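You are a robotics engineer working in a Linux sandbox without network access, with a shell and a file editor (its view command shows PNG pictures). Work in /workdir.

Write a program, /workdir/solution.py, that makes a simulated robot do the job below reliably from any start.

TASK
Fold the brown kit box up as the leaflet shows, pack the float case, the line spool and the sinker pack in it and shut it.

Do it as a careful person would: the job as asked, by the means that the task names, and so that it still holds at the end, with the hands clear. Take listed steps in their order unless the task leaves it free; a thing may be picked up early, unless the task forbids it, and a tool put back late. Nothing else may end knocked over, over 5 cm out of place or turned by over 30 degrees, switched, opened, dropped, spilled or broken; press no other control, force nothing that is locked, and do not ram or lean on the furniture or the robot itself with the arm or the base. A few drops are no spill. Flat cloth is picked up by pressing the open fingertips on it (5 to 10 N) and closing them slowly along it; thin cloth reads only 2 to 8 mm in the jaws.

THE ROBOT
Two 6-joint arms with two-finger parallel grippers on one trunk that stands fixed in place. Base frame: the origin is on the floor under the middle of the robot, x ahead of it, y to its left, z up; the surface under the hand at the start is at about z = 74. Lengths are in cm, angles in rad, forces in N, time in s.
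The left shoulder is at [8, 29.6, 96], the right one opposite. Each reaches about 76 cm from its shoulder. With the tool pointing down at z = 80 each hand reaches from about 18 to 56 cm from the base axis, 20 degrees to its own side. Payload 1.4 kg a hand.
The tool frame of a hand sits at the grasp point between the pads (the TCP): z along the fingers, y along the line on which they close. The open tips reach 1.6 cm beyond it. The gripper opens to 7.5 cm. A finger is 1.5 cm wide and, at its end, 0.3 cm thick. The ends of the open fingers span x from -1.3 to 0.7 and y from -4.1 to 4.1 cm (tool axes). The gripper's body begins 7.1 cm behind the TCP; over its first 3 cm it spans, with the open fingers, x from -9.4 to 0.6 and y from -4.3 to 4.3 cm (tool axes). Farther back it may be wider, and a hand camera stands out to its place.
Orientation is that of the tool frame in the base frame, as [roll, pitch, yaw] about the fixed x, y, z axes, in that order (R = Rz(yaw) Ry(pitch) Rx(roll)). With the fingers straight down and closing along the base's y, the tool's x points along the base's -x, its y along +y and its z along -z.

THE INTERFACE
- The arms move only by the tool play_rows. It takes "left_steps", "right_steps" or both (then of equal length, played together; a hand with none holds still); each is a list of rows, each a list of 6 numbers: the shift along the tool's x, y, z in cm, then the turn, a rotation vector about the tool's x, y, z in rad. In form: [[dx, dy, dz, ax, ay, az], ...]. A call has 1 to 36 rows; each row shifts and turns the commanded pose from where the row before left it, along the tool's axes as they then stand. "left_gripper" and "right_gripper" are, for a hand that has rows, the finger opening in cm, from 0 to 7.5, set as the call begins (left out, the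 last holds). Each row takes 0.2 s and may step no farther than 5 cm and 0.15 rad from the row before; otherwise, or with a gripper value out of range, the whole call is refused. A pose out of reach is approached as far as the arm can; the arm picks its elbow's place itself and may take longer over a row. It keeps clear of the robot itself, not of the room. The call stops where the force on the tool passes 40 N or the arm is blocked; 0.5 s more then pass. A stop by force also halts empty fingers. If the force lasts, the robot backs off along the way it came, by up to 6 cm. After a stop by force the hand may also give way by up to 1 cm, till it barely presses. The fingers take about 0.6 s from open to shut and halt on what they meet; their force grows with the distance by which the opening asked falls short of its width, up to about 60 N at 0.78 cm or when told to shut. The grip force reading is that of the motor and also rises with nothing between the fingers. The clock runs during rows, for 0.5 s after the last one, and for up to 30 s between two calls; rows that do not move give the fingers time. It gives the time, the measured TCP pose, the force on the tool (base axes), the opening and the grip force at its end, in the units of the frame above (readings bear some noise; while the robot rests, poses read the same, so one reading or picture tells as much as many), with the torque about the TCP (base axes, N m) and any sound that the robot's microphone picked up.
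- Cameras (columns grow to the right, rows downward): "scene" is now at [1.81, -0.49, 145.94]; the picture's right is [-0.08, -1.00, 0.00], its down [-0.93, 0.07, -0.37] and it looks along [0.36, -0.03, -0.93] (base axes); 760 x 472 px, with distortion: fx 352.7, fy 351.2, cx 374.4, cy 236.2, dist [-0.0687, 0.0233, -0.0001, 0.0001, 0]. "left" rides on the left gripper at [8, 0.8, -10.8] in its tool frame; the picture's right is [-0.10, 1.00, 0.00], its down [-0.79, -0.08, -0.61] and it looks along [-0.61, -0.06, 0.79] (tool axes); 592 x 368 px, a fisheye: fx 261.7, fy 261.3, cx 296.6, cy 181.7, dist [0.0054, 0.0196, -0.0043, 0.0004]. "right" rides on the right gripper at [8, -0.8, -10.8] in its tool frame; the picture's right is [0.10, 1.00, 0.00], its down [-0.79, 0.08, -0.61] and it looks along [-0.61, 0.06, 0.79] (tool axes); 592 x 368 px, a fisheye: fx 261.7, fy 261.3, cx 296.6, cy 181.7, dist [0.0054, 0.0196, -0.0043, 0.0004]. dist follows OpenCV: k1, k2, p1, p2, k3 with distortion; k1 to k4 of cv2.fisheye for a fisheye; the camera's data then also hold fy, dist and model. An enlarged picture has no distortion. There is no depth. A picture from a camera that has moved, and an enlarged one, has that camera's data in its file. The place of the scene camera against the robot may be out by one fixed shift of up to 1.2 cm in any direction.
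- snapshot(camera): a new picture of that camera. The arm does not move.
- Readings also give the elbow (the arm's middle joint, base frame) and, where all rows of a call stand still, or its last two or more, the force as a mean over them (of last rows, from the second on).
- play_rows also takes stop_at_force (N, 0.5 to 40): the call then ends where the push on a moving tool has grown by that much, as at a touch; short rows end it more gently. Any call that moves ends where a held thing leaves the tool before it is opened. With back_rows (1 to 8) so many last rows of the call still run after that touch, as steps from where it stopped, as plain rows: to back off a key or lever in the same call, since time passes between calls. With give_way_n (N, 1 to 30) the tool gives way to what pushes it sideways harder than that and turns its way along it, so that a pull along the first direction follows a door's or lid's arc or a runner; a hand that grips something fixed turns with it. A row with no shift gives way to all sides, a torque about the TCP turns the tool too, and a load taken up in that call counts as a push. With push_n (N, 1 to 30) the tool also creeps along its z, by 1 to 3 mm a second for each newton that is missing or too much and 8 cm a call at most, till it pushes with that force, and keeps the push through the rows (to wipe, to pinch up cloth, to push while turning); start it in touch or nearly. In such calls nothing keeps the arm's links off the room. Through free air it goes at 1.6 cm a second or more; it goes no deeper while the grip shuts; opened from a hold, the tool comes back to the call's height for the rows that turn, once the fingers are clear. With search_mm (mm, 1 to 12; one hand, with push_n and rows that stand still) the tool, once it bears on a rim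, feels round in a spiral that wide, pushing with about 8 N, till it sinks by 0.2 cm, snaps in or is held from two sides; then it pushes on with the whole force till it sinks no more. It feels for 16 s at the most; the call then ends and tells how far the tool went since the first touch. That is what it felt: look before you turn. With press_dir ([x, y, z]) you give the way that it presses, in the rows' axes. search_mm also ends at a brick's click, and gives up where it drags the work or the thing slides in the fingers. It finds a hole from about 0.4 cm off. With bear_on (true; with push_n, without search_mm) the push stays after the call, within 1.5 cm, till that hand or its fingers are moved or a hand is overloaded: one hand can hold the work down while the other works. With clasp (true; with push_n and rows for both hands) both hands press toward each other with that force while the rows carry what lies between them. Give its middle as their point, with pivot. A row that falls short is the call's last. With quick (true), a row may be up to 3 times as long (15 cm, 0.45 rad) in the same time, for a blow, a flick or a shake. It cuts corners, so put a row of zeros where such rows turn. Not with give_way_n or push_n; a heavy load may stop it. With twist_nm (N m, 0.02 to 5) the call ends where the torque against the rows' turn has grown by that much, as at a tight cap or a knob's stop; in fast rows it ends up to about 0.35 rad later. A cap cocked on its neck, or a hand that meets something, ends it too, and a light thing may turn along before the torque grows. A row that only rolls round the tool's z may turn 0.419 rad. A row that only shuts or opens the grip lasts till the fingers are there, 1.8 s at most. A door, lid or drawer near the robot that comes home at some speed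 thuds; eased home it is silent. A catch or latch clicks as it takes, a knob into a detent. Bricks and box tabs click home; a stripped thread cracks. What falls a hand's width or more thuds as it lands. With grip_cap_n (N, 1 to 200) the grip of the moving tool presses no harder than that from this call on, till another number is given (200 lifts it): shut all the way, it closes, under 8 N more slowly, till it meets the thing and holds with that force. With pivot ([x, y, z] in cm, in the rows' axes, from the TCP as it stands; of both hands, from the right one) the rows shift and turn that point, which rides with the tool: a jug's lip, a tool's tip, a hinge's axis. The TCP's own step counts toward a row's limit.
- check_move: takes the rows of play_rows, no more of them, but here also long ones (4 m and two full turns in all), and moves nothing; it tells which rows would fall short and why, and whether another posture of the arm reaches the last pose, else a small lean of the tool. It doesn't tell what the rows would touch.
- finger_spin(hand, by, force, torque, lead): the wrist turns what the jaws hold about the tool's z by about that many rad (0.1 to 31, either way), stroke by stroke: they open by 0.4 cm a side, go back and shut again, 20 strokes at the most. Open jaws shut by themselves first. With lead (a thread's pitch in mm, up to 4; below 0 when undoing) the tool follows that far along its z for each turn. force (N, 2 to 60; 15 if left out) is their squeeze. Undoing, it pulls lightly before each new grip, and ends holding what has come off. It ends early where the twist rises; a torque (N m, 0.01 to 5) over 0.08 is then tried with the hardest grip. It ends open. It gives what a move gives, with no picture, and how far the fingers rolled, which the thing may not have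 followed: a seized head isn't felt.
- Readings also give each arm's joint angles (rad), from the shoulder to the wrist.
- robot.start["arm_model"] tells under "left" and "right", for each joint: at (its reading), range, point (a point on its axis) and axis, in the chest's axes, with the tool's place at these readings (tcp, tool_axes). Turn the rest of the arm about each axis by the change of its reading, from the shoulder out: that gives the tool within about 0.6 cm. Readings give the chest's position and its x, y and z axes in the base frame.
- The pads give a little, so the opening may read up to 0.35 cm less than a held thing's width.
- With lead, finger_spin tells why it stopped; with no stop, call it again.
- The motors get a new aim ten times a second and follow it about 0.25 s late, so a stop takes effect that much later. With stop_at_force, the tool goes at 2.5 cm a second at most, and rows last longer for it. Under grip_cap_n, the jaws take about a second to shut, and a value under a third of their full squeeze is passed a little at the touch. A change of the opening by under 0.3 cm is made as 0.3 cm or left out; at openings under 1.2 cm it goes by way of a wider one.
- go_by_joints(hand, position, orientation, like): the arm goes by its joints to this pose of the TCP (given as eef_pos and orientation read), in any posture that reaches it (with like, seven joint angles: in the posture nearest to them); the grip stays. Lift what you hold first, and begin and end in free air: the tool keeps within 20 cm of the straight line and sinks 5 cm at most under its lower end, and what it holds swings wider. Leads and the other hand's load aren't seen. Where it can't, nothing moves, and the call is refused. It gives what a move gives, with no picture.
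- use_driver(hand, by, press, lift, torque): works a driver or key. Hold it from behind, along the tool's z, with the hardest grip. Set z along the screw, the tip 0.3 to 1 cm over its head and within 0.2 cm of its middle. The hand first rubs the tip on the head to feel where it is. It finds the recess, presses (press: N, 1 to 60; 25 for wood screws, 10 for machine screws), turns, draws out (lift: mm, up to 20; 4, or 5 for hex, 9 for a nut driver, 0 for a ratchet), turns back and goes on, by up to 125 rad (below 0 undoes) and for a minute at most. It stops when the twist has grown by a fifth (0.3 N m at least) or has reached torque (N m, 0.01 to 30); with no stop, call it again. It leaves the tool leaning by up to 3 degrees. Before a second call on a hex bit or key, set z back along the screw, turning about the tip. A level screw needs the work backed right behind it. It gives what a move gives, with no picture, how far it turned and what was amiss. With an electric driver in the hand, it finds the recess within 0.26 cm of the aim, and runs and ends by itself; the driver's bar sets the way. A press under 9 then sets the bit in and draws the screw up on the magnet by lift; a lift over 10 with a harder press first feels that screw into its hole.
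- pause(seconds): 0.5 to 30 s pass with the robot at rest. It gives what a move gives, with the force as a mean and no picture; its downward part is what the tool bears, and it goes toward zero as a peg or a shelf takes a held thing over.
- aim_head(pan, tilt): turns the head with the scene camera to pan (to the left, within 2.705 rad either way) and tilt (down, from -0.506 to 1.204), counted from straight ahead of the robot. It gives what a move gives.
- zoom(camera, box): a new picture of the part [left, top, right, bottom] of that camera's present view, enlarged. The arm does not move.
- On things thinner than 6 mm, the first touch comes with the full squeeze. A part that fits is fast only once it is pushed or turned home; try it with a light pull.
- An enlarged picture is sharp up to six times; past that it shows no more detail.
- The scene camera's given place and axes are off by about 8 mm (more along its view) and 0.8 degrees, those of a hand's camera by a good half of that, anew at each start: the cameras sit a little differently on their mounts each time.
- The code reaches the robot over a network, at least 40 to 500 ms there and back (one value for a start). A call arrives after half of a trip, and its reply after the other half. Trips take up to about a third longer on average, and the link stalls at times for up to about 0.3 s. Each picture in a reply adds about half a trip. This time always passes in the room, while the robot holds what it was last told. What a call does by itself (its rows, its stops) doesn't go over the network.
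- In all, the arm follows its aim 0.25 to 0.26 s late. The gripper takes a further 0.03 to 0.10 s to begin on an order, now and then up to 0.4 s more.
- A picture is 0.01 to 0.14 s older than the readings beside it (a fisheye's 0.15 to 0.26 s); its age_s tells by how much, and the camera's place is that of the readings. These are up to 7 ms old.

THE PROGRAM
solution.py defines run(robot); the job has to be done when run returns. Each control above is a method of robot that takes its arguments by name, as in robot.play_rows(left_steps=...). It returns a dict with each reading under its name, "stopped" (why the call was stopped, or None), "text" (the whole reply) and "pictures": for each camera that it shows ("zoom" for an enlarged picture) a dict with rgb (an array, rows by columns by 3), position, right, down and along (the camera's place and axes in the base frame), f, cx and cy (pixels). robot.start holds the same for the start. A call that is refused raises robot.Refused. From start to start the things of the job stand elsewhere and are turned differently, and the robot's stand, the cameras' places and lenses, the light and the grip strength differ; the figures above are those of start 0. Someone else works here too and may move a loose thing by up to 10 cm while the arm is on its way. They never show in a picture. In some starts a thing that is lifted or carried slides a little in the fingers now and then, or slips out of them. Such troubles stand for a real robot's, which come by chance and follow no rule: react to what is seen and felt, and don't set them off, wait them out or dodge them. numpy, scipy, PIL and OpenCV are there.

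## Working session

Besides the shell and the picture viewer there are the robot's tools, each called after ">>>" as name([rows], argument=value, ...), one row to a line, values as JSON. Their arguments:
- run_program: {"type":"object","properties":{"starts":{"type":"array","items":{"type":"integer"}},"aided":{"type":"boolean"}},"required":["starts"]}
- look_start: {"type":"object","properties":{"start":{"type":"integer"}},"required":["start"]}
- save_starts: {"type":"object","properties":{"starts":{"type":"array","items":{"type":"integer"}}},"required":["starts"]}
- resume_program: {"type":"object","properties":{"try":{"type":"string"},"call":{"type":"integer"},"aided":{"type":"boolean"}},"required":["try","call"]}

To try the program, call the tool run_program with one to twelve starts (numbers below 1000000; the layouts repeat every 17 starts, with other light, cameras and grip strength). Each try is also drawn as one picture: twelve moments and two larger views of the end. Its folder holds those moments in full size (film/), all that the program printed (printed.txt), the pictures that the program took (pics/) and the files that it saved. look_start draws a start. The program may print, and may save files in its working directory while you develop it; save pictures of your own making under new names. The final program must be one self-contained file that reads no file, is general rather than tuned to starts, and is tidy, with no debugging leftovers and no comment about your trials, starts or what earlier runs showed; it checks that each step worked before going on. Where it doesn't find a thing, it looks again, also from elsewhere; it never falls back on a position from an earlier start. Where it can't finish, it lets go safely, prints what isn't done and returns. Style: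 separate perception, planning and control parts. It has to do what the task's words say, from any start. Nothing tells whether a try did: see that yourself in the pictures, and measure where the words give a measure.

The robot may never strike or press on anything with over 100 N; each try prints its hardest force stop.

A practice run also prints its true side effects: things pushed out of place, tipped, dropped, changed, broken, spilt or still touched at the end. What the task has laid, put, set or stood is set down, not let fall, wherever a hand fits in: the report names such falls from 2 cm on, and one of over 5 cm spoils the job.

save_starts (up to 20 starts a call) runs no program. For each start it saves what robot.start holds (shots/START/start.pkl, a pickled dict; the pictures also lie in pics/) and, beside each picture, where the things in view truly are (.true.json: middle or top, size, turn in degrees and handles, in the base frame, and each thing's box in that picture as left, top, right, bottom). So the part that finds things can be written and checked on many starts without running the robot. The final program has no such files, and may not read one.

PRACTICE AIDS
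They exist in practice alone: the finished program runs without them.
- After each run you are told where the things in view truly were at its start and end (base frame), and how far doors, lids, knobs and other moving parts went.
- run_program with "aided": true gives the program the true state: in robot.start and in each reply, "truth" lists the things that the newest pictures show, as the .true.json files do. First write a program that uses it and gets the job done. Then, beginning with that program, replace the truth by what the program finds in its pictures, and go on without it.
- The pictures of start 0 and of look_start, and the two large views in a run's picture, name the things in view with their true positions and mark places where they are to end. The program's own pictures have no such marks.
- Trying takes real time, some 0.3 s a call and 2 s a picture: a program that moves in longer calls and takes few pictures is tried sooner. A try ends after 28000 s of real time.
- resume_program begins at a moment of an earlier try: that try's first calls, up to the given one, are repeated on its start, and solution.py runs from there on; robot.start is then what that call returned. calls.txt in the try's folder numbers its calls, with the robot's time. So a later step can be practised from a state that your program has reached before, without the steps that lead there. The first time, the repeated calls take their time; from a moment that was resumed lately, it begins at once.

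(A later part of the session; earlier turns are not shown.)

>>> run_program(starts=[210,211,212,213,214,215,216,217,218,219,220,221], aided=false)

```text
start 210: the program ran to its end; ended at 736 s after 424 calls; force stops 0; side effects: none; picture: runs/086_start210/film.png
truly, at the start (base frame, cm): brown kit box middle [49.7, 7.3, 74.1], turned 155.0 degrees; float case middle [46.3, 35.5, 74.9], turned 3.0 degrees; brown kit box inside top [49.7, 7.2, 74.3], turned 155.0 degrees; line spool middle [60.4, 37.1, 74.8], turned -72.0 degrees; sinker pack middle [48.4, -32.1, 74.9], turned -73.0 degrees; brown kit box right lid wing middle [31.6, -7.7, 74.1], turned to 0.0 degrees (shut 90.0, open 0.0); brown kit box right back ear middle [35.1, 2.3, 74.1], turned to 0.0 degrees (shut 90.0, open 0.0); brown kit box right front ear middle [44.1, 21.8, 74.1], turned to -0.0 degrees (shut 90.0, open 0.0); brown kit box lid middle [40.9, -11.7, 74.1], turned to 0.0 degrees (shut 90.0, open 0.0); brown kit box right side middle [39.6, 12.0, 74.1], turned to 0.0 degrees (shut 90.0, open 0.0); brown kit box lid flap middle [36.8, -20.5, 74.1], turned to 0.0 degrees (shut 90.0, open 0.0); brown kit box back wall middle [45.2, -2.4, 74.1], turned to -0.0 degrees (shut 90.0, open 0.0); brown kit box front wall middle [54.3, 17.0, 74.1], turned to -0.0 degrees (shut 90.0, open 0.0); brown kit box wall top middle [55.5, 19.7, 74.1], turned to -0.0 degrees (shut 90.0, open 0.0); brown kit box left lid wing middle [50.0, -16.2, 74.1], turned to 0.0 degrees (shut 90.0, open 0.0); brown kit box inner wall middle [56.7, 22.2, 74.1], turned to -0.0 degrees (shut 90.0, open 0.0)
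truly, at the end (base frame, cm): brown kit box middle [41.9, -3.4, 74.1], turned 180.0 degrees; brown kit box right back ear middle [36.1, -11.2, 76.7], turned to 90.6 degrees (shut 90.0, open 0.0); brown kit box back wall middle [41.9, -11.7, 76.7], turned to 87.7 degrees (shut 90.0, open 0.0)
truly, parts that move: brown kit box right lid wing turns from 90 (shut) to 0 (open) degrees: 0 at the start, 0 to 155.2 on the way, 92 at the end; brown kit box right back ear turns from 90 (shut) to 0 (open) degrees: 0 at the start, -6.7 to 155.3 on the way, 90.6 at the end; brown kit box right front ear turns from 90 (shut) to 0 (open) degrees: -0 at the start, -6.5 to 143.3 on the way, 89.6 at the end; brown kit box lid turns from 90 (shut) to 0 (open) degrees: 0 at the start, 0 to 93.9 on the way, 93.9 at the end; brown kit box right side turns from 90 (shut) to 0 (open) degrees: 0 at the start, 0 to 139 on the way, 90.3 at the end; brown kit box lid flap turns from 90 (shut) to 0 (open) degrees: 0 at the start, -20.5 to 124.7 on the way, 85.9 at the end; brown kit box back wall turns from 90 (shut) to 0 (open) degrees: -0 at the start, -1.8 to 90.5 on the way, 87.7 at the end; brown kit box front wall turns from 90 (shut) to 0 (open) degrees: -0 at the start, -0.3 to 90.5 on the way, 89.5 at the end
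trouble: no way to move the sinker pack

start 211: the program ran to its end; ended at 808 s after 405 calls; force stops 0; side effects: none; picture: runs/086_start211/film.png
truly, at the start (base frame, cm): brown kit box middle [44.1, 4.5, 74.1], turned -166.0 degrees; float case middle [43.7, 31.4, 74.9], turned -10.0 degrees; brown kit box inside top [44.1, 4.3, 74.3], turned -166.0 degrees; line spool middle [58.1, 31.2, 74.8], turned -105.0 degrees; sinker pack middle [47.6, -36.6, 74.9], turned -89.0 degrees; brown kit box right side middle [33.2, 1.7, 74.1], turned to -0.0 degrees (shut 90.0, open 0.0); brown kit box right back ear middle [35.9, -8.7, 74.1], turned to 0.0 degrees (shut 90.0, open 0.0); brown kit box right front ear middle [30.5, 12.1, 74.1], turned to -0.0 degrees (shut 90.0, open 0.0); brown kit box right lid wing middle [39.5, -18.7, 74.1], turned to 0.0 degrees (shut 90.0, open 0.0); brown kit box back wall middle [46.7, -5.9, 74.1], turned to -0.0 degrees (shut 90.0, open 0.0); brown kit box front wall middle [41.4, 14.8, 74.1], turned to -0.0 degrees (shut 90.0, open 0.0); brown kit box lid middle [49.3, -15.8, 74.1], turned to 0.0 degrees (shut 90.0, open 0.0); brown kit box wall top middle [40.7, 17.6, 74.1], turned to -0.0 degrees (shut 90.0, open 0.0); brown kit box inner wall middle [40.0, 20.4, 74.1], turned to -0.0 degrees (shut 90.0, open 0.0); brown kit box left side middle [54.9, 7.2, 74.1], turned to -0.0 degrees (shut 90.0, open 0.0); brown kit box left back ear middle [57.6, -3.1, 74.1], turned to 0.0 degrees (shut 90.0, open 0.0)
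truly, at the end (base frame, cm): brown kit box middle [38.4, 2.8, 74.1], turned -180.0 degrees; brown kit box wall top middle [38.4, 10.6, 79.3], turned to 79.6 degrees (shut 90.0, open 0.0); brown kit box front wall middle [38.4, 10.9, 76.7], turned to 89.5 degrees (shut 90.0, open 0.0); brown kit box inner wall middle [38.4, 10.2, 76.9], turned to 99.4 degrees (shut 90.0, open 0.0); brown kit box lid flap middle [38.4, 9.8, 76.7], turned to 85.9 degrees (shut 90.0, open 0.0); brown kit box right back ear middle [32.7, -5.1, 76.6], turned to 89.7 degrees (shut 90.0, open 0.0)
truly, parts that move: brown kit box right side turns from 90 (shut) to 0 (open) degrees: -0 at the start, -0 to 139.3 on the way, 91 at the end; brown kit box right back ear turns from 90 (shut) to 0 (open) degrees: 0 at the start, -6.8 to 155.7 on the way, 89.7 at the end; brown kit box right front ear turns from 90 (shut) to 0 (open) degrees: -0 at the start, -6.7 to 143.4 on the way, 89.6 at the end; brown kit box right lid wing turns from 90 (shut) to 0 (open) degrees: 0 at the start, 0 to 157.5 on the way, 93.3 at the end; brown kit box back wall turns from 90 (shut) to 0 (open) degrees: -0 at the start, -2.1 to 90.6 on the way, 87.7 at the end; brown kit box front wall turns from 90 (shut) to 0 (open) degrees: -0 at the start, -1.2 to 90.5 on the way, 89.5 at the end; brown kit box lid turns from 90 (shut) to 0 (open) degrees: 0 at the start, 0 to 93.9 on the way, 93.9 at the end; brown kit box wall top turns from 90 (shut) to 0 (open) degrees: -0 at the start, -0.1 to 99.1 on the way, 79.6 at the end

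start 212: the program ran to its end; ended at 777 s after 437 calls; force stops 0; side effects: none; picture: runs/086_start212/film.png
truly, at the start (base frame, cm): brown kit box middle [51.2, 12.1, 74.1], turned -168.0 degrees; float case middle [49.0, 35.9, 74.9], turned 14.0 degrees; brown kit box inside top [51.2, 12.0, 74.3], turned -168.0 degrees; line spool middle [61.7, 38.6, 74.8], turned -75.0 degrees; sinker pack middle [51.8, -31.8, 74.9], turned -78.0 degrees; brown kit box right back ear middle [42.4, -0.6, 74.1], turned to 0.0 degrees (shut 90.0, open 0.0); brown kit box right side middle [40.2, 9.9, 74.1], turned to 0.0 degrees (shut 90.0, open 0.0); brown kit box right lid wing middle [45.5, -10.7, 74.1], turned to 0.0 degrees (shut 90.0, open 0.0); brown kit box right front ear middle [38.1, 20.4, 74.1], turned to -0.0 degrees (shut 90.0, open 0.0); brown kit box back wall middle [53.3, 1.6, 74.1], turned to -0.0 degrees (shut 90.0, open 0.0); brown kit box lid middle [55.4, -8.4, 74.1], turned to 0.0 degrees (shut 90.0, open 0.0); brown kit box lid flap middle [57.4, -17.9, 74.1], turned to 0.0 degrees (shut 90.0, open 0.0); brown kit box front wall middle [49.0, 22.6, 74.1], turned to -0.0 degrees (shut 90.0, open 0.0); brown kit box wall top middle [48.5, 25.5, 74.1], turned to -0.0 degrees (shut 90.0, open 0.0); brown kit box inner wall middle [47.9, 28.3, 74.1], turned to -0.0 degrees (shut 90.0, open 0.0); brown kit box left back ear middle [64.3, 3.9, 74.1], turned to 0.0 degrees (shut 90.0, open 0.0)
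truly, at the end (base frame, cm): brown kit box middle [41.9, 0.2, 74.1], turned 180.0 degrees; brown kit box wall top middle [41.9, 8.0, 79.3], turned to 81.1 degrees (shut 90.0, open 0.0); brown kit box front wall middle [41.9, 8.3, 76.7], turned to 89.5 degrees (shut 90.0, open 0.0); yellow core pin middle [51.0, -70.9, 75.5], turned -90.0 degrees; brown kit box back wall middle [41.9, -8.1, 76.7], turned to 87.7 degrees (shut 90.0, open 0.0)
truly, parts that move: brown kit box right back ear turns from 90 (shut) to 0 (open) degrees: 0 at the start, -6.7 to 155.7 on the way, 90.3 at the end; brown kit box right side turns from 90 (shut) to 0 (open) degrees: 0 at the start, 0 to 139.3 on the way, 90.9 at the end; brown kit box right lid wing turns from 90 (shut) to 0 (open) degrees: 0 at the start, 0 to 156.2 on the way, 92.5 at the end; brown kit box right front ear turns from 90 (shut) to 0 (open) degrees: -0 at the start, -6.7 to 143.4 on the way, 89.6 at the end; brown kit box back wall turns from 90 (shut) to 0 (open) degrees: -0 at the start, -2.5 to 90.6 on the way, 87.7 at the end; brown kit box lid turns from 90 (shut) to 0 (open) degrees: 0 at the start, 0 to 93.7 on the way, 93.7 at the end; brown kit box lid flap turns from 90 (shut) to 0 (open) degrees: 0 at the start, -20.5 to 122.8 on the way, 86.1 at the end; brown kit box front wall turns from 90 (shut) to 0 (open) degrees: -0 at the start, -0.7 to 90.5 on the way, 89.5 at the end
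trouble: no way to move the sinker pack
trouble: no way to move the sinker pack

start 213: the program ran to its end; ended at 1020 s after 471 calls; force stops 0; side effects: none; picture: runs/086_start213/film.png
truly, at the start (base frame, cm): brown kit box middle [32.7, 14.6, 74.1], turned 162.0 degrees; float case middle [34.5, 40.1, 74.9], turned -16.0 degrees; brown kit box inside top [32.7, 14.4, 74.3], turned 162.0 degrees; line spool middle [46.9, 42.6, 74.8], turned -95.0 degrees; sinker pack middle [35.2, -26.9, 74.9], turned -73.0 degrees; brown kit box back wall middle [29.3, 4.4, 74.1], turned to -0.0 degrees (shut 90.0, open 0.0); brown kit box right front ear middle [25.5, 28.3, 74.1], turned to -0.0 degrees (shut 90.0, open 0.0); brown kit box lid middle [26.1, -5.3, 74.1], turned to -0.0 degrees (shut 90.0, open 0.0); brown kit box right back ear middle [18.7, 8.0, 74.1], turned to 0.0 degrees (shut 90.0, open 0.0); brown kit box inner wall middle [37.9, 30.2, 74.1], turned to -0.0 degrees (shut 90.0, open 0.0); brown kit box wall top middle [37.0, 27.5, 74.1], turned to -0.0 degrees (shut 90.0, open 0.0); brown kit box right lid wing middle [16.4, -2.4, 74.1], turned to 0.0 degrees (shut 90.0, open 0.0); brown kit box left back ear middle [40.0, 0.9, 74.1], turned to 0.0 degrees (shut 90.0, open 0.0); brown kit box front wall middle [36.1, 24.8, 74.1], turned to -0.0 degrees (shut 90.0, open 0.0); brown kit box left lid wing middle [35.7, -8.8, 74.1], turned to 0.0 degrees (shut 90.0, open 0.0); brown kit box right side middle [22.1, 18.1, 74.1], turned to 0.0 degrees (shut 90.0, open 0.0)
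truly, at the end (base frame, cm): brown kit box middle [36.2, 0.1, 74.1], turned -180.0 degrees; yellow core pin middle [36.0, -65.9, 75.5], turned -90.0 degrees; blue core pin middle [36.0, -70.3, 75.5], turned -90.0 degrees; brown kit box wall top middle [36.1, 8.0, 79.3], turned to 80.0 degrees (shut 90.0, open 0.0); brown kit box right back ear middle [30.4, -7.7, 76.6], turned to 90.1 degrees (shut 90.0, open 0.0); red core pin middle [36.0, -74.7, 75.4], turned -90.0 degrees; pin board middle [40.7, -70.3, 75.0], turned -90.0 degrees; brown kit box back wall middle [36.2, -8.1, 76.7], turned to 87.7 degrees (shut 90.0, open 0.0); brown kit box front wall middle [36.1, 8.3, 76.7], turned to 89.5 degrees (shut 90.0, open 0.0); brown kit box inner wall middle [36.1, 7.6, 76.9], turned to 99.0 degrees (shut 90.0, open 0.0); brown kit box lid flap middle [36.2, 7.1, 76.7], turned to 85.8 degrees (shut 90.0, open 0.0)
truly, parts that move: brown kit box back wall turns from 90 (shut) to 0 (open) degrees: -0 at the start, -2.3 to 90.6 on the way, 87.7 at the end; brown kit box right front ear turns from 90 (shut) to 0 (open) degrees: -0 at the start, -6.7 to 142.7 on the way, 89.6 at the end; brown kit box lid turns from 90 (shut) to 0 (open) degrees: -0 at the start, -0 to 94 on the way, 94 at the end; brown kit box right back ear turns from 90 (shut) to 0 (open) degrees: 0 at the start, -6.9 to 155.7 on the way, 90.1 at the end; brown kit box inner wall turns from 90 (shut) to 0 (open) degrees: -0 at the start, -0 to 108.3 on the way, 99 at the end; brown kit box wall top turns from 90 (shut) to 0 (open) degrees: -0 at the start, -0.1 to 98.6 on the way, 80 at the end; brown kit box right lid wing turns from 90 (shut) to 0 (open) degrees: 0 at the start, 0 to 159.7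 on the way, 94.7 at the end; brown kit box left back ear turns from 90 (shut) to 0 (open) degrees: 0 at the start, -12.7 to 155.4 on the way, 89.9 at the end
trouble: the left hand does not hold the float case
trouble: the left hand does not hold the line spool
trouble: the right hand does not hold the sinker pack

start 214: the program ran to its end; ended at 771 s after 395 calls; force stops 0; side effects: none; picture: runs/086_start214/film.png
truly, at the start (base frame, cm): brown kit box middle [47.5, 0.7, 74.1], turned 175.0 degrees; float case middle [49.1, 27.5, 74.9], turned -22.0 degrees; brown kit box inside top [47.5, 0.5, 74.3], turned 175.0 degrees; line spool middle [61.5, 27.2, 74.8], turned -116.0 degrees; sinker pack middle [50.1, -42.3, 74.9], turned -63.0 degrees; brown kit box right back ear middle [35.4, -9.0, 74.1], turned to 0.0 degrees (shut 90.0, open 0.0); brown kit box right lid wing middle [35.5, -19.6, 74.1], turned to 0.0 degrees (shut 90.0, open 0.0); brown kit box right side middle [36.3, 1.7, 74.1], turned to 0.0 degrees (shut 90.0, open 0.0); brown kit box back wall middle [46.5, -10.0, 74.1], turned to -0.0 degrees (shut 90.0, open 0.0); brown kit box lid middle [45.6, -20.2, 74.1], turned to 0.0 degrees (shut 90.0, open 0.0); brown kit box right front ear middle [37.3, 12.4, 74.1], turned to -0.0 degrees (shut 90.0, open 0.0); brown kit box lid flap middle [44.8, -29.9, 74.1], turned to 0.0 degrees (shut 90.0, open 0.0); brown kit box front wall middle [48.4, 11.4, 74.1], turned to -0.0 degrees (shut 90.0, open 0.0); brown kit box left back ear middle [57.7, -10.9, 74.1], turned to 0.0 degrees (shut 90.0, open 0.0); brown kit box left lid wing middle [55.7, -21.4, 74.1], turned to 0.0 degrees (shut 90.0, open 0.0); brown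 kit box wall top middle [48.7, 14.2, 74.1], turned to -0.0 degrees (shut 90.0, open 0.0)
truly, at the end (base frame, cm): brown kit box middle [41.6, 3.3, 74.1], turned 179.0 degrees; brown kit box wall top middle [41.8, 11.1, 79.3], turned to 80.4 degrees (shut 90.0, open 0.0); brown kit box front wall middle [41.8, 11.5, 76.7], turned to 89.5 degrees (shut 90.0, open 0.0); brown kit box inner wall middle [41.8, 10.7, 76.8], turned to 98.6 degrees (shut 90.0, open 0.0); brown kit box lid flap middle [41.8, 10.3, 76.7], turned to 85.8 degrees (shut 90.0, open 0.0)
truly, parts that move: brown kit box right back ear turns from 90 (shut) to 0 (open) degrees: 0 at the start, -6.9 to 155.8 on the way, 89.6 at the end; brown kit box right lid wing turns from 90 (shut) to 0 (open) degrees: 0 at the start, 0 to 158.1 on the way, 93.5 at the end; brown kit box right side turns from 90 (shut) to 0 (open) degrees: 0 at the start, 0 to 139.4 on the way, 91.3 at the end; brown kit box back wall turns from 90 (shut) to 0 (open) degrees: -0 at the start, -2.4 to 90.6 on the way, 87.7 at the end; brown kit box lid turns from 90 (shut) to 0 (open) degrees: 0 at the start, 0 to 94 on the way, 94 at the end; brown kit box right front ear turns from 90 (shut) to 0 (open) degrees: -0 at the start, -6.7 to 143.3 on the way, 89.6 at the end; brown kit box lid flap turns from 90 (shut) to 0 (open) degrees: 0 at the start, -20.6 to 123.3 on the way, 85.8 at the end; brown kit box front wall turns from 90 (shut) to 0 (open) degrees: -0 at the start, -0.5 to 90.5 on the way, 89.5 at the end

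start 215: the program ran to its end; ended at 816 s after 400 calls; force stops 0; side effects: none; picture: runs/086_start215/film.png
truly, at the start (base frame, cm): brown kit box middle [34.6, 5.1, 74.1], turned -175.0 degrees; float case middle [31.6, 30.4, 74.9], turned 6.0 degrees; brown kit box inside top [34.6, 4.9, 74.3], turned -175.0 degrees; line spool middle [46.6, 30.8, 74.8], turned -85.0 degrees; sinker pack middle [34.4, -36.2, 74.9], turned -75.0 degrees; brown kit box back wall middle [35.6, -5.6, 74.1], turned to -0.0 degrees (shut 90.0, open 0.0); brown kit box inner wall middle [33.1, 21.5, 74.1], turned to -0.0 degrees (shut 90.0, open 0.0); brown kit box lid middle [36.6, -15.8, 74.1], turned to 0.0 degrees (shut 90.0, open 0.0); brown kit box right back ear middle [24.5, -6.6, 74.1], turned to 0.0 degrees (shut 90.0, open 0.0); brown kit box wall top middle [33.3, 18.6, 74.1], turned to -0.0 degrees (shut 90.0, open 0.0); brown kit box right lid wing middle [26.5, -17.0, 74.1], turned to 0.0 degrees (shut 90.0, open 0.0); brown kit box front wall middle [33.6, 15.8, 74.1], turned to -0.0 degrees (shut 90.0, open 0.0); brown kit box left front ear middle [44.7, 16.8, 74.1], turned to -0.0 degrees (shut 90.0, open 0.0); brown kit box left back ear middle [46.8, -4.5, 74.1], turned to 0.0 degrees (shut 90.0, open 0.0); brown kit box right side middle [23.4, 4.0, 74.1], turned to 0.0 degrees (shut 90.0, open 0.0); brown kit box left lid wing middle [46.7, -15.1, 74.1], turned to 0.0 degrees (shut 90.0, open 0.0)
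truly, at the end (base frame, cm): brown kit box middle [36.1, 0.4, 74.1], turned 179.0 degrees; brown kit box wall top middle [36.2, 8.2, 79.3], turned to 80.5 degrees (shut 90.0, open 0.0); brown kit box front wall middle [36.2, 8.6, 76.7], turned to 89.5 degrees (shut 90.0, open 0.0); brown kit box inner wall middle [36.2, 7.9, 76.8], turned to 98.6 degrees (shut 90.0, open 0.0); yellow core pin middle [36.0, -75.9, 75.5], turned -90.0 degrees; brown kit box back wall middle [36.0, -7.9, 76.7], turned to 87.7 degrees (shut 90.0, open 0.0); brown kit box lid flap middle [36.2, 7.4, 76.7], turned to 86.0 degrees (shut 90.0, open 0.0); teal t-shirt middle [62.9, -41.9, 77.8], its own corners (two of the hem, then the upper outer ends) [[72.6, -38.7, 74.7], [63.3, -38.4, 74.5], [56.0, -34.7, 74.8], [66.3, -51.4, 74.5]], the middle of its top edge [53.4, -45.9, 75.5], 23% lying open
truly, parts that move: brown kit box back wall turns from 90 (shut) to 0 (open) degrees: -0 at the start, -2.3 to 90.6 on the way, 87.7 at the end; brown kit box inner wall turns from 90 (shut) to 0 (open) degrees: -0 at the start, -0.1 to 108.9 on the way, 98.6 at the end; brown kit box lid turns from 90 (shut) to 0 (open) degrees: 0 at the start, 0 to 93.8 on the way, 93.8 at the end; brown kit box right back ear turns from 90 (shut) to 0 (open) degrees: 0 at the start, -6.7 to 155.5 on the way, 89.7 at the end; brown kit box wall top turns from 90 (shut) to 0 (open) degrees: -0 at the start, -0.1 to 97.5 on the way, 80.5 at the end; brown kit box right lid wing turns from 90 (shut) to 0 (open) degrees: 0 at the start, 0 to 157.9 on the way, 93.5 at the end; brown kit box front wall turns from 90 (shut) to 0 (open) degrees: -0 at the start, -1.4 to 90.5 on the way, 89.5 at the end; brown kit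 box left front ear turns from 90 (shut) to 0 (open) degrees: -0 at the start, -10.6 to 144.5 on the way, 89.6 at the end

start 216: the program ran to its end; ended at 853 s after 421 calls; force stops 0; side effects: none; picture: runs/086_start216/film.png
truly, at the start (base frame, cm): brown kit box middle [34.9, -3.6, 74.1], turned 180.0 degrees; float case middle [29.1, 26.4, 74.9], turned -36.0 degrees; brown kit box inside top [34.9, -3.8, 74.3], turned 180.0 degrees; line spool middle [47.8, 24.2, 74.8], turned -56.0 degrees; sinker pack middle [33.7, -42.4, 74.9], turned -78.0 degrees; brown kit box wall top middle [35.0, 10.0, 74.1], turned to -0.0 degrees (shut 90.0, open 0.0); brown kit box inner wall middle [35.0, 12.9, 74.1], turned to -0.0 degrees (shut 90.0, open 0.0); brown kit box back wall middle [34.9, -14.3, 74.1], turned to -0.0 degrees (shut 90.0, open 0.0); brown kit box front wall middle [35.0, 7.1, 74.1], turned to -0.0 degrees (shut 90.0, open 0.0); brown kit box right back ear middle [23.7, -14.2, 74.1], turned to 0.0 degrees (shut 90.0, open 0.0); brown kit box right front ear middle [23.7, 7.2, 74.1], turned to -0.0 degrees (shut 90.0, open 0.0); brown kit box right side middle [23.7, -3.6, 74.1], turned to 0.0 degrees (shut 90.0, open 0.0); brown kit box lid middle [34.9, -24.5, 74.1], turned to 0.0 degrees (shut 90.0, open 0.0); brown kit box left back ear middle [46.1, -14.3, 74.1], turned to 0.0 degrees (shut 90.0, open 0.0); brown kit box right lid wing middle [24.7, -24.8, 74.1], turned to 0.0 degrees (shut 90.0, open 0.0); brown kit box left front ear middle [46.2, 7.1, 74.1], turned to -0.0 degrees (shut 90.0, open 0.0)
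truly, at the end (base frame, cm): brown kit box middle [35.8, 3.3, 74.1], turned 179.0 degrees; brown kit box wall top middle [35.9, 11.2, 79.3], turned to 80.6 degrees (shut 90.0, open 0.0); brown kit box front wall middle [35.9, 11.5, 76.7], turned to 89.5 degrees (shut 90.0, open 0.0); brown kit box inner wall middle [35.9, 10.8, 76.8], turned to 98.5 degrees (shut 90.0, open 0.0); brown kit box lid flap middle [35.9, 10.3, 76.7], turned to 85.8 degrees (shut 90.0, open 0.0); brown kit box right back ear middle [30.0, -4.4, 76.6], turned to 89.8 degrees (shut 90.0, open 0.0)
truly, parts that move: brown kit box wall top turns from 90 (shut) to 0 (open) degrees: -0 at the start, -0.1 to 98 on the way, 80.6 at the end; brown kit box inner wall turns from 90 (shut) to 0 (open) degrees: -0 at the start, -0 to 109.8 on the way, 98.5 at the end; brown kit box back wall turns from 90 (shut) to 0 (open) degrees: -0 at the start, -2.4 to 90.6 on the way, 87.7 at the end; brown kit box front wall turns from 90 (shut) to 0 (open) degrees: -0 at the start, -1.2 to 90.5 on the way, 89.5 at the end; brown kit box right back ear turns from 90 (shut) to 0 (open) degrees: 0 at the start, -6.3 to 154.9 on the way, 89.8 at the end; brown kit box right front ear turns from 90 (shut) to 0 (open) degrees: -0 at the start, -6.1 to 143.7 on the way, 89.6 at the end; brown kit box right side turns from 90 (shut) to 0 (open) degrees: 0 at the start, 0 to 138.8 on the way, 91.1 at the end; brown kit box lid turns from 90 (shut) to 0 (open) degrees: 0 at the start, 0 to 94 on the way, 94 at the end
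trouble: the left hand does not hold the line spool

start 217: the program ran to its end; ended at 749 s after 409 calls; force stops 0; side effects: none; picture: runs/086_start217/film.png
truly, at the start (base frame, cm): brown kit box middle [45.9, 1.1, 74.1], turned 159.0 degrees; float case middle [41.4, 36.8, 74.9], turned -12.0 degrees; brown kit box inside top [45.8, 0.9, 74.3], turned 159.0 degrees; line spool middle [54.8, 35.1, 74.8], turned -105.0 degrees; sinker pack middle [47.2, -31.4, 74.9], turned -85.0 degrees; brown kit box right back ear middle [31.6, -4.9, 74.1], turned to 0.0 degrees (shut 90.0, open 0.0); brown kit box right lid wing middle [28.8, -15.1, 74.1], turned to 0.0 degrees (shut 90.0, open 0.0); brown kit box back wall middle [42.1, -8.9, 74.1], turned to -0.0 degrees (shut 90.0, open 0.0); brown kit box lid middle [38.4, -18.5, 74.1], turned to 0.0 degrees (shut 90.0, open 0.0); brown kit box right front ear middle [39.2, 15.1, 74.1], turned to -0.0 degrees (shut 90.0, open 0.0); brown kit box right side middle [35.4, 5.1, 74.1], turned to 0.0 degrees (shut 90.0, open 0.0); brown kit box lid flap middle [35.0, -27.6, 74.1], turned to 0.0 degrees (shut 90.0, open 0.0); brown kit box inner wall middle [51.7, 16.5, 74.1], turned to -0.0 degrees (shut 90.0, open 0.0); brown kit box left lid wing middle [47.8, -22.4, 74.1], turned to 0.0 degrees (shut 90.0, open 0.0); brown kit box wall top middle [50.7, 13.8, 74.1], turned to -0.0 degrees (shut 90.0, open 0.0); brown kit box left back ear middle [52.5, -12.9, 74.1], turned to 0.0 degrees (shut 90.0, open 0.0)
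truly, at the end (base frame, cm): brown kit box middle [39.0, 3.2, 74.1], turned 179.0 degrees; brown kit box wall top middle [39.1, 11.0, 79.3], turned to 81.2 degrees (shut 90.0, open 0.0); brown kit box front wall middle [39.1, 11.4, 76.7], turned to 89.5 degrees (shut 90.0, open 0.0); brown kit box inner wall middle [39.1, 10.7, 76.8], turned to 97.9 degrees (shut 90.0, open 0.0); brown kit box lid flap middle [39.1, 10.2, 76.8], turned to 86.2 degrees (shut 90.0, open 0.0); yellow core pin middle [46.0, -70.9, 75.5], turned -90.0 degrees
truly, parts that move: brown kit box right back ear turns from 90 (shut) to 0 (open) degrees: 0 at the start, -7.1 to 155.8 on the way, 90.1 at the end; brown kit box right lid wing turns from 90 (shut) to 0 (open) degrees: 0 at the start, 0 to 155.4 on the way, 91.9 at the end; brown kit box back wall turns from 90 (shut) to 0 (open) degrees: -0 at the start, -2.4 to 90.5 on the way, 87.6 at the end; brown kit box lid turns from 90 (shut) to 0 (open) degrees: 0 at the start, 0 to 93.6 on the way, 93.6 at the end; brown kit box right front ear turns from 90 (shut) to 0 (open) degrees: -0 at the start, -6.9 to 143.5 on the way, 89.6 at the end; brown kit box right side turns from 90 (shut) to 0 (open) degrees: 0 at the start, 0 to 139.5 on the way, 91.2 at the end; brown kit box lid flap turns from 90 (shut) to 0 (open) degrees: 0 at the start, -20.3 to 123.4 on the way, 86.2 at the end; brown kit box inner wall turns from 90 (shut) to 0 (open) degrees: -0 at the start, -0 to 107.8 on the way, 97.9 at the end

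start 218: the program ran to its end; ended at 739 s after 430 calls; force stops 0; side effects: none; picture: runs/086_start218/film.png
truly, at the start (base frame, cm): brown kit box middle [37.2, 13.1, 74.1], turned 149.0 degrees; float case middle [28.5, 46.6, 74.9], turned -23.0 degrees; brown kit box inside top [37.2, 13.0, 74.3], turned 149.0 degrees; line spool middle [48.3, 46.6, 74.8], turned -92.0 degrees; sinker pack middle [35.5, -22.8, 74.9], turned -106.0 degrees; brown kit box lid middle [26.5, -4.9, 74.1], turned to 0.0 degrees (shut 90.0, open 0.0); brown kit box back wall middle [31.7, 3.9, 74.1], turned to -0.0 degrees (shut 90.0, open 0.0); brown kit box right lid wing middle [17.6, 0.1, 74.1], turned to 0.0 degrees (shut 90.0, open 0.0); brown kit box left lid wing middle [35.1, -10.4, 74.1], turned to 0.0 degrees (shut 90.0, open 0.0); brown kit box right back ear middle [22.2, 9.7, 74.1], turned to 0.0 degrees (shut 90.0, open 0.0); brown kit box lid flap middle [21.5, -13.2, 74.1], turned to 0.0 degrees (shut 90.0, open 0.0); brown kit box left back ear middle [41.4, -1.8, 74.1], turned to 0.0 degrees (shut 90.0, open 0.0); brown kit box right front ear middle [33.2, 28.1, 74.1], turned to -0.0 degrees (shut 90.0, open 0.0); brown kit box right side middle [27.6, 18.9, 74.1], turned to 0.0 degrees (shut 90.0, open 0.0); brown kit box left side middle [46.9, 7.4, 74.1], turned to -0.0 degrees (shut 90.0, open 0.0); brown kit box front wall middle [42.8, 22.3, 74.1], turned to -0.0 degrees (shut 90.0, open 0.0)
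truly, at the end (base frame, cm): brown kit box middle [35.7, 5.7, 74.1], turned 178.0 degrees; yellow core pin middle [36.0, -60.9, 75.5], turned -90.0 degrees; blue core pin middle [36.0, -65.3, 75.5], turned -90.0 degrees; brown kit box wall top middle [35.9, 13.6, 79.3], turned to 79.1 degrees (shut 90.0, open 0.0); brown kit box front wall middle [35.9, 13.9, 76.7], turned to 89.6 degrees (shut 90.0, open 0.0); brown kit box inner wall middle [35.9, 13.2, 76.9], turned to 99.9 degrees (shut 90.0, open 0.0); red core pin middle [36.0, -69.7, 75.4], turned -90.0 degrees; brown kit box lid flap middle [35.9, 12.7, 76.7], turned to 86.0 degrees (shut 90.0, open 0.0); pin board middle [40.7, -65.3, 75.0], turned -90.0 degrees; brown kit box right side middle [27.1, 6.0, 76.7], turned to 91.0 degrees (shut 90.0, open 0.0); brown kit box right lid wing middle [27.6, 5.6, 77.1], turned to 93.6 degrees (shut 90.0, open 0.0); brown kit box lid middle [35.7, 5.0, 79.0], turned to 93.8 degrees (shut 90.0, open 0.0)
truly, parts that move: brown kit box lid turns from 90 (shut) to 0 (open) degrees: 0 at the start, 0 to 93.8 on the way, 93.8 at the end; brown kit box back wall turns from 90 (shut) to 0 (open) degrees: -0 at the start, -2.3 to 90.6 on the way, 87.7 at the end; brown kit box right lid wing turns from 90 (shut) to 0 (open) degrees: 0 at the start, 0 to 158.2 on the way, 93.6 at the end; brown kit box left lid wing turns from 90 (shut) to 0 (open) degrees: 0 at the start, -1.6 to 158.4 on the way, 93.6 at the end; brown kit box right back ear turns from 90 (shut) to 0 (open) degrees: 0 at the start, -7.1 to 155.7 on the way, 89.9 at the end; brown kit box lid flap turns from 90 (shut) to 0 (open) degrees: 0 at the start, -20.6 to 123.4 on the way, 86 at the end; brown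 kit box left back ear turns from 90 (shut) to 0 (open) degrees: 0 at the start, -7.5 to 155.3 on the way, 89.8 at the end; brown kit box right front ear turns from 90 (shut) to 0 (open) degrees: -0 at the start, -6.9 to 143.3 on the way, 89.6 at the end

start 219: the program ran to its end; ended at 733 s after 393 calls; force stops 0; side effects: none; picture: runs/086_start219/film.png
truly, at the start (base frame, cm): brown kit box middle [45.2, -8.1, 74.1], turned -11.0 degrees; float case middle [40.7, 35.2, 74.9], turned -9.0 degrees; brown kit box inside top [45.3, -8.0, 74.3], turned -11.0 degrees; line spool middle [57.0, 37.2, 74.8], turned -108.0 degrees; sinker pack middle [45.0, -32.9, 74.9], turned -81.0 degrees; brown kit box left side middle [34.2, -6.0, 74.1], turned to -0.0 degrees (shut 90.0, open 0.0); brown kit box left lid wing middle [39.3, 14.7, 74.1], turned to 0.0 degrees (shut 90.0, open 0.0); brown kit box left front ear middle [32.2, -16.6, 74.1], turned to -0.0 degrees (shut 90.0, open 0.0); brown kit box left back ear middle [36.3, 4.5, 74.1], turned to 0.0 degrees (shut 90.0, open 0.0); brown kit box lid middle [49.2, 12.4, 74.1], turned to 0.0 degrees (shut 90.0, open 0.0); brown kit box front wall middle [43.2, -18.7, 74.1], turned to -0.0 degrees (shut 90.0, open 0.0); brown kit box lid flap middle [51.0, 22.0, 74.1], turned to 0.0 degrees (shut 90.0, open 0.0); brown kit box wall top middle [42.7, -21.5, 74.1], turned to -0.0 degrees (shut 90.0, open 0.0); brown kit box back wall middle [47.3, 2.4, 74.1], turned to -0.0 degrees (shut 90.0, open 0.0); brown kit box inner wall middle [42.1, -24.3, 74.1], turned to -0.0 degrees (shut 90.0, open 0.0); brown kit box right side middle [56.2, -10.3, 74.1], turned to -0.0 degrees (shut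 90.0, open 0.0)
truly, at the end (base frame, cm): brown kit box middle [39.2, -3.0, 74.1], turned -1.0 degrees; brown kit box wall top middle [39.0, -10.8, 79.3], turned to 80.3 degrees (shut 90.0, open 0.0); brown kit box front wall middle [39.0, -11.2, 76.7], turned to 89.5 degrees (shut 90.0, open 0.0); brown kit box inner wall middle [39.0, -10.4, 76.8], turned to 98.7 degrees (shut 90.0, open 0.0); brown kit box lid flap middle [39.0, -10.0, 76.7], turned to 85.9 degrees (shut 90.0, open 0.0); yellow core pin middle [46.0, -70.9, 75.5], turned -90.0 degrees
truly, parts that move: brown kit box left side turns from 90 (shut) to 0 (open) degrees: -0 at the start, -0 to 139.7 on the way, 91.2 at the end; brown kit box left lid wing turns from 90 (shut) to 0 (open) degrees: 0 at the start, 0 to 157.4 on the way, 93.1 at the end; brown kit box left front ear turns from 90 (shut) to 0 (open) degrees: -0 at the start, -7.3 to 143.6 on the way, 89.6 at the end; brown kit box left back ear turns from 90 (shut) to 0 (open) degrees: 0 at the start, -7.5 to 155.6 on the way, 89.6 at the end; brown kit box lid turns from 90 (shut) to 0 (open) degrees: 0 at the start, 0 to 93.9 on the way, 93.9 at the end; brown kit box front wall turns from 90 (shut) to 0 (open) degrees: -0 at the start, -0.5 to 90.5 on the way, 89.5 at the end; brown kit box lid flap turns from 90 (shut) to 0 (open) degrees: 0 at the start, -20.7 to 125 on the way, 85.9 at the end; brown kit box wall top turns from 90 (shut) to 0 (open) degrees: -0 at the start, -0 to 98.9 on the way, 80.3 at the end

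start 220: the program ran to its end; ended at 793 s after 439 calls; force stops 0; side effects: none; picture: runs/086_start220/film.png
truly, at the start (base frame, cm): brown kit box middle [45.5, 18.1, 74.1], turned -150.0 degrees; float case middle [43.2, 42.5, 74.9], turned 2.0 degrees; brown kit box inside top [45.6, 17.9, 74.3], turned -150.0 degrees; line spool middle [58.7, 41.5, 74.8], turned -101.0 degrees; sinker pack middle [42.8, -27.9, 74.9], turned -82.0 degrees; brown kit box right front ear middle [30.5, 21.9, 74.1], turned to -0.0 degrees (shut 90.0, open 0.0); brown kit box inner wall middle [37.4, 32.4, 74.1], turned to -0.0 degrees (shut 90.0, open 0.0); brown kit box right back ear middle [41.1, 3.3, 74.1], turned to 0.0 degrees (shut 90.0, open 0.0); brown kit box wall top middle [38.8, 29.9, 74.1], turned to -0.0 degrees (shut 90.0, open 0.0); brown kit box front wall middle [40.2, 27.4, 74.1], turned to -0.0 degrees (shut 90.0, open 0.0); brown kit box right side middle [35.8, 12.5, 74.1], turned to 0.0 degrees (shut 90.0, open 0.0); brown kit box right lid wing middle [47.2, -5.4, 74.1], turned to 0.0 degrees (shut 90.0, open 0.0); brown kit box left front ear middle [49.9, 33.0, 74.1], turned to -0.0 degrees (shut 90.0, open 0.0); brown kit box back wall middle [50.9, 8.8, 74.1], turned to -0.0 degrees (shut 90.0, open 0.0); brown kit box lid middle [55.9, -0.1, 74.1], turned to 0.0 degrees (shut 90.0, open 0.0); brown kit box left side middle [55.3, 23.6, 74.1], turned to 0.0 degrees (shut 90.0, open 0.0)
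truly, at the end (base frame, cm): brown kit box middle [36.2, 0.7, 74.2], turned 178.0 degrees; float case middle [43.2, 42.5, 74.9], turned 2.0 degrees; brown kit box inside top [36.2, 0.5, 74.3], turned 178.0 degrees; line spool middle [58.7, 41.5, 74.8], turned -101.0 degrees; sinker pack middle [51.6, -33.8, 74.9], turned -90.0 degrees; brown kit box lid flap middle [35.4, -28.6, 80.1], turned to 31.8 degrees (shut 90.0, open 0.0); brown kit box right lid wing middle [25.5, -20.0, 76.5], turned to 1.2 degrees (shut 90.0, open 0.0); brown kit box lid middle [35.6, -19.9, 76.3], turned to 17.0 degrees (shut 90.0, open 0.0); brown kit box left lid wing middle [45.8, -20.5, 76.4], turned to -0.0 degrees (shut 90.0, open 0.0); yellow core pin middle [46.0, -65.9, 75.5], turned -90.0 degrees; brown kit box wall top middle [36.5, 13.5, 74.9], turned to 154.5 degrees (shut 90.0, open 0.0); brown kit box front wall middle [36.5, 11.4, 74.5], turned to 7.7 degrees (shut 90.0, open 0.0); brown kit box right front ear middle [30.0, 7.5, 77.1], turned to 114.6 degrees (shut 90.0, open 0.0); brown kit box inner wall middle [36.4, 10.7, 74.8], turned to 23.0 degrees (shut 90.0, open 0.0); blue core pin middle [46.0, -70.3, 75.5], turned -90.0 degrees; brown kit box right back ear middle [29.8, -6.9, 77.1], turned to 91.4 degrees (shut 90.0, open 0.0)
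truly, parts that move: brown kit box right front ear turns from 90 (shut) to 0 (open) degrees: -0 at the start, -6.7 to 143.1 on the way, 114.6 at the end; brown kit box inner wall turns from 90 (shut) to 0 (open) degrees: -0 at the start, -0.2 to 28.1 on the way, 23 at the end; brown kit box right back ear turns from 90 (shut) to 0 (open) degrees: 0 at the start, -6.8 to 155.4 on the way, 91.4 at the end; brown kit box wall top turns from 90 (shut) to 0 (open) degrees: -0 at the start, -0 to 159.9 on the way, 154.5 at the end; brown kit box front wall turns from 90 (shut) to 0 (open) degrees: -0 at the start, -0.5 to 90.9 on the way, 7.7 at the end; brown kit box right side turns from 90 (shut) to 0 (open) degrees: 0 at the start, 0 to 139.4 on the way, 81.7 at the end; brown kit box right lid wing turns from 90 (shut) to 0 (open) degrees: 0 at the start, 0 to 6.1 on the way, 1.2 at the end; brown kit box left front ear turns from 90 (shut) to 0 (open) degrees: -0 at the start, -10.6 to 144.2 on the way, 85.3 at the end
trouble: the tabs have not clicked
trouble: no way to fold the front wall
trouble: no way to fold the front wall
trouble: no way to fold the front wall
not done: lock the inner wall; fold the back wall; fold wing+; fold wing-; fold the flap; put the box ready for packing; pack the float case; pack the line spool; pack the sinker pack; shut the lid

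start 221: the program ran to its end; ended at 825 s after 461 calls; force stops 0; side effects: none; picture: runs/086_start221/film.png
truly, at the start (base frame, cm): brown kit box middle [31.7, 10.2, 74.1], turned -153.0 degrees; float case middle [36.0, 37.1, 74.9], turned -15.0 degrees; brown kit box inside top [31.7, 10.1, 74.3], turned -153.0 degrees; line spool middle [48.9, 38.9, 74.8], turned -88.0 degrees; sinker pack middle [33.6, -32.0, 74.9], turned -76.0 degrees; brown kit box right back ear middle [26.4, -4.3, 74.1], turned to 0.0 degrees (shut 90.0, open 0.0); brown kit box right side middle [21.6, 5.2, 74.1], turned to -0.0 degrees (shut 90.0, open 0.0); brown kit box back wall middle [36.4, 0.6, 74.1], turned to -0.0 degrees (shut 90.0, open 0.0); brown kit box right lid wing middle [32.1, -13.3, 74.1], turned to 0.0 degrees (shut 90.0, open 0.0); brown kit box inner wall middle [24.3, 24.9, 74.1], turned to -0.0 degrees (shut 90.0, open 0.0); brown kit box right front ear middle [16.8, 14.8, 74.1], turned to -0.0 degrees (shut 90.0, open 0.0); brown kit box wall top middle [25.6, 22.4, 74.1], turned to -0.0 degrees (shut 90.0, open 0.0); brown kit box lid middle [41.0, -8.5, 74.1], turned to 0.0 degrees (shut 90.0, open 0.0); brown kit box front wall middle [26.9, 19.8, 74.1], turned to -0.0 degrees (shut 90.0, open 0.0); brown kit box left front ear middle [36.9, 24.8, 74.1], turned to -0.0 degrees (shut 90.0, open 0.0); brown kit box left back ear middle [46.4, 5.7, 74.1], turned to 0.0 degrees (shut 90.0, open 0.0)
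truly, at the end (base frame, cm): brown kit box middle [36.3, 0.3, 74.1], turned 180.0 degrees; yellow core pin middle [36.0, -70.9, 75.5], turned -90.0 degrees; brown kit box wall top middle [36.3, 8.1, 79.3], turned to 80.0 degrees (shut 90.0, open 0.0); brown kit box right back ear middle [30.5, -7.5, 76.7], turned to 90.6 degrees (shut 90.0, open 0.0); brown kit box front wall middle [36.3, 8.5, 76.7], turned to 89.5 degrees (shut 90.0, open 0.0); blue core pin middle [36.0, -75.3, 75.5], turned -90.0 degrees; brown kit box back wall middle [36.3, -8.0, 76.7], turned to 87.7 degrees (shut 90.0, open 0.0); brown kit box inner wall middle [36.3, 7.8, 76.9], turned to 99.1 degrees (shut 90.0, open 0.0); brown kit box lid flap middle [36.3, 7.3, 76.7], turned to 85.9 degrees (shut 90.0, open 0.0)
truly, parts that move: brown kit box right back ear turns from 90 (shut) to 0 (open) degrees: 0 at the start, -7.4 to 155.4 on the way, 90.6 at the end; brown kit box right side turns from 90 (shut) to 0 (open) degrees: -0 at the start, -0 to 139.6 on the way, 90.6 at the end; brown kit box back wall turns from 90 (shut) to 0 (open) degrees: -0 at the start, -2.4 to 90.6 on the way, 87.7 at the end; brown kit box right lid wing turns from 90 (shut) to 0 (open) degrees: 0 at the start, 0 to 155 on the way, 91.9 at the end; brown kit box inner wall turns from 90 (shut) to 0 (open) degrees: -0 at the start, -0.1 to 110.6 on the way, 99.1 at the end; brown kit box right front ear turns from 90 (shut) to 0 (open) degrees: -0 at the start, -7.1 to 143.4 on the way, 89.6 at the end; brown kit box wall top turns from 90 (shut) to 0 (open) degrees: -0 at the start, -0.1 to 92.2 on the way, 80 at the end; brown kit box lid turns from 90 (shut) to 0 (open) degrees: 0 at the start, 0 to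 93.9 on the way, 93.9 at the end
```

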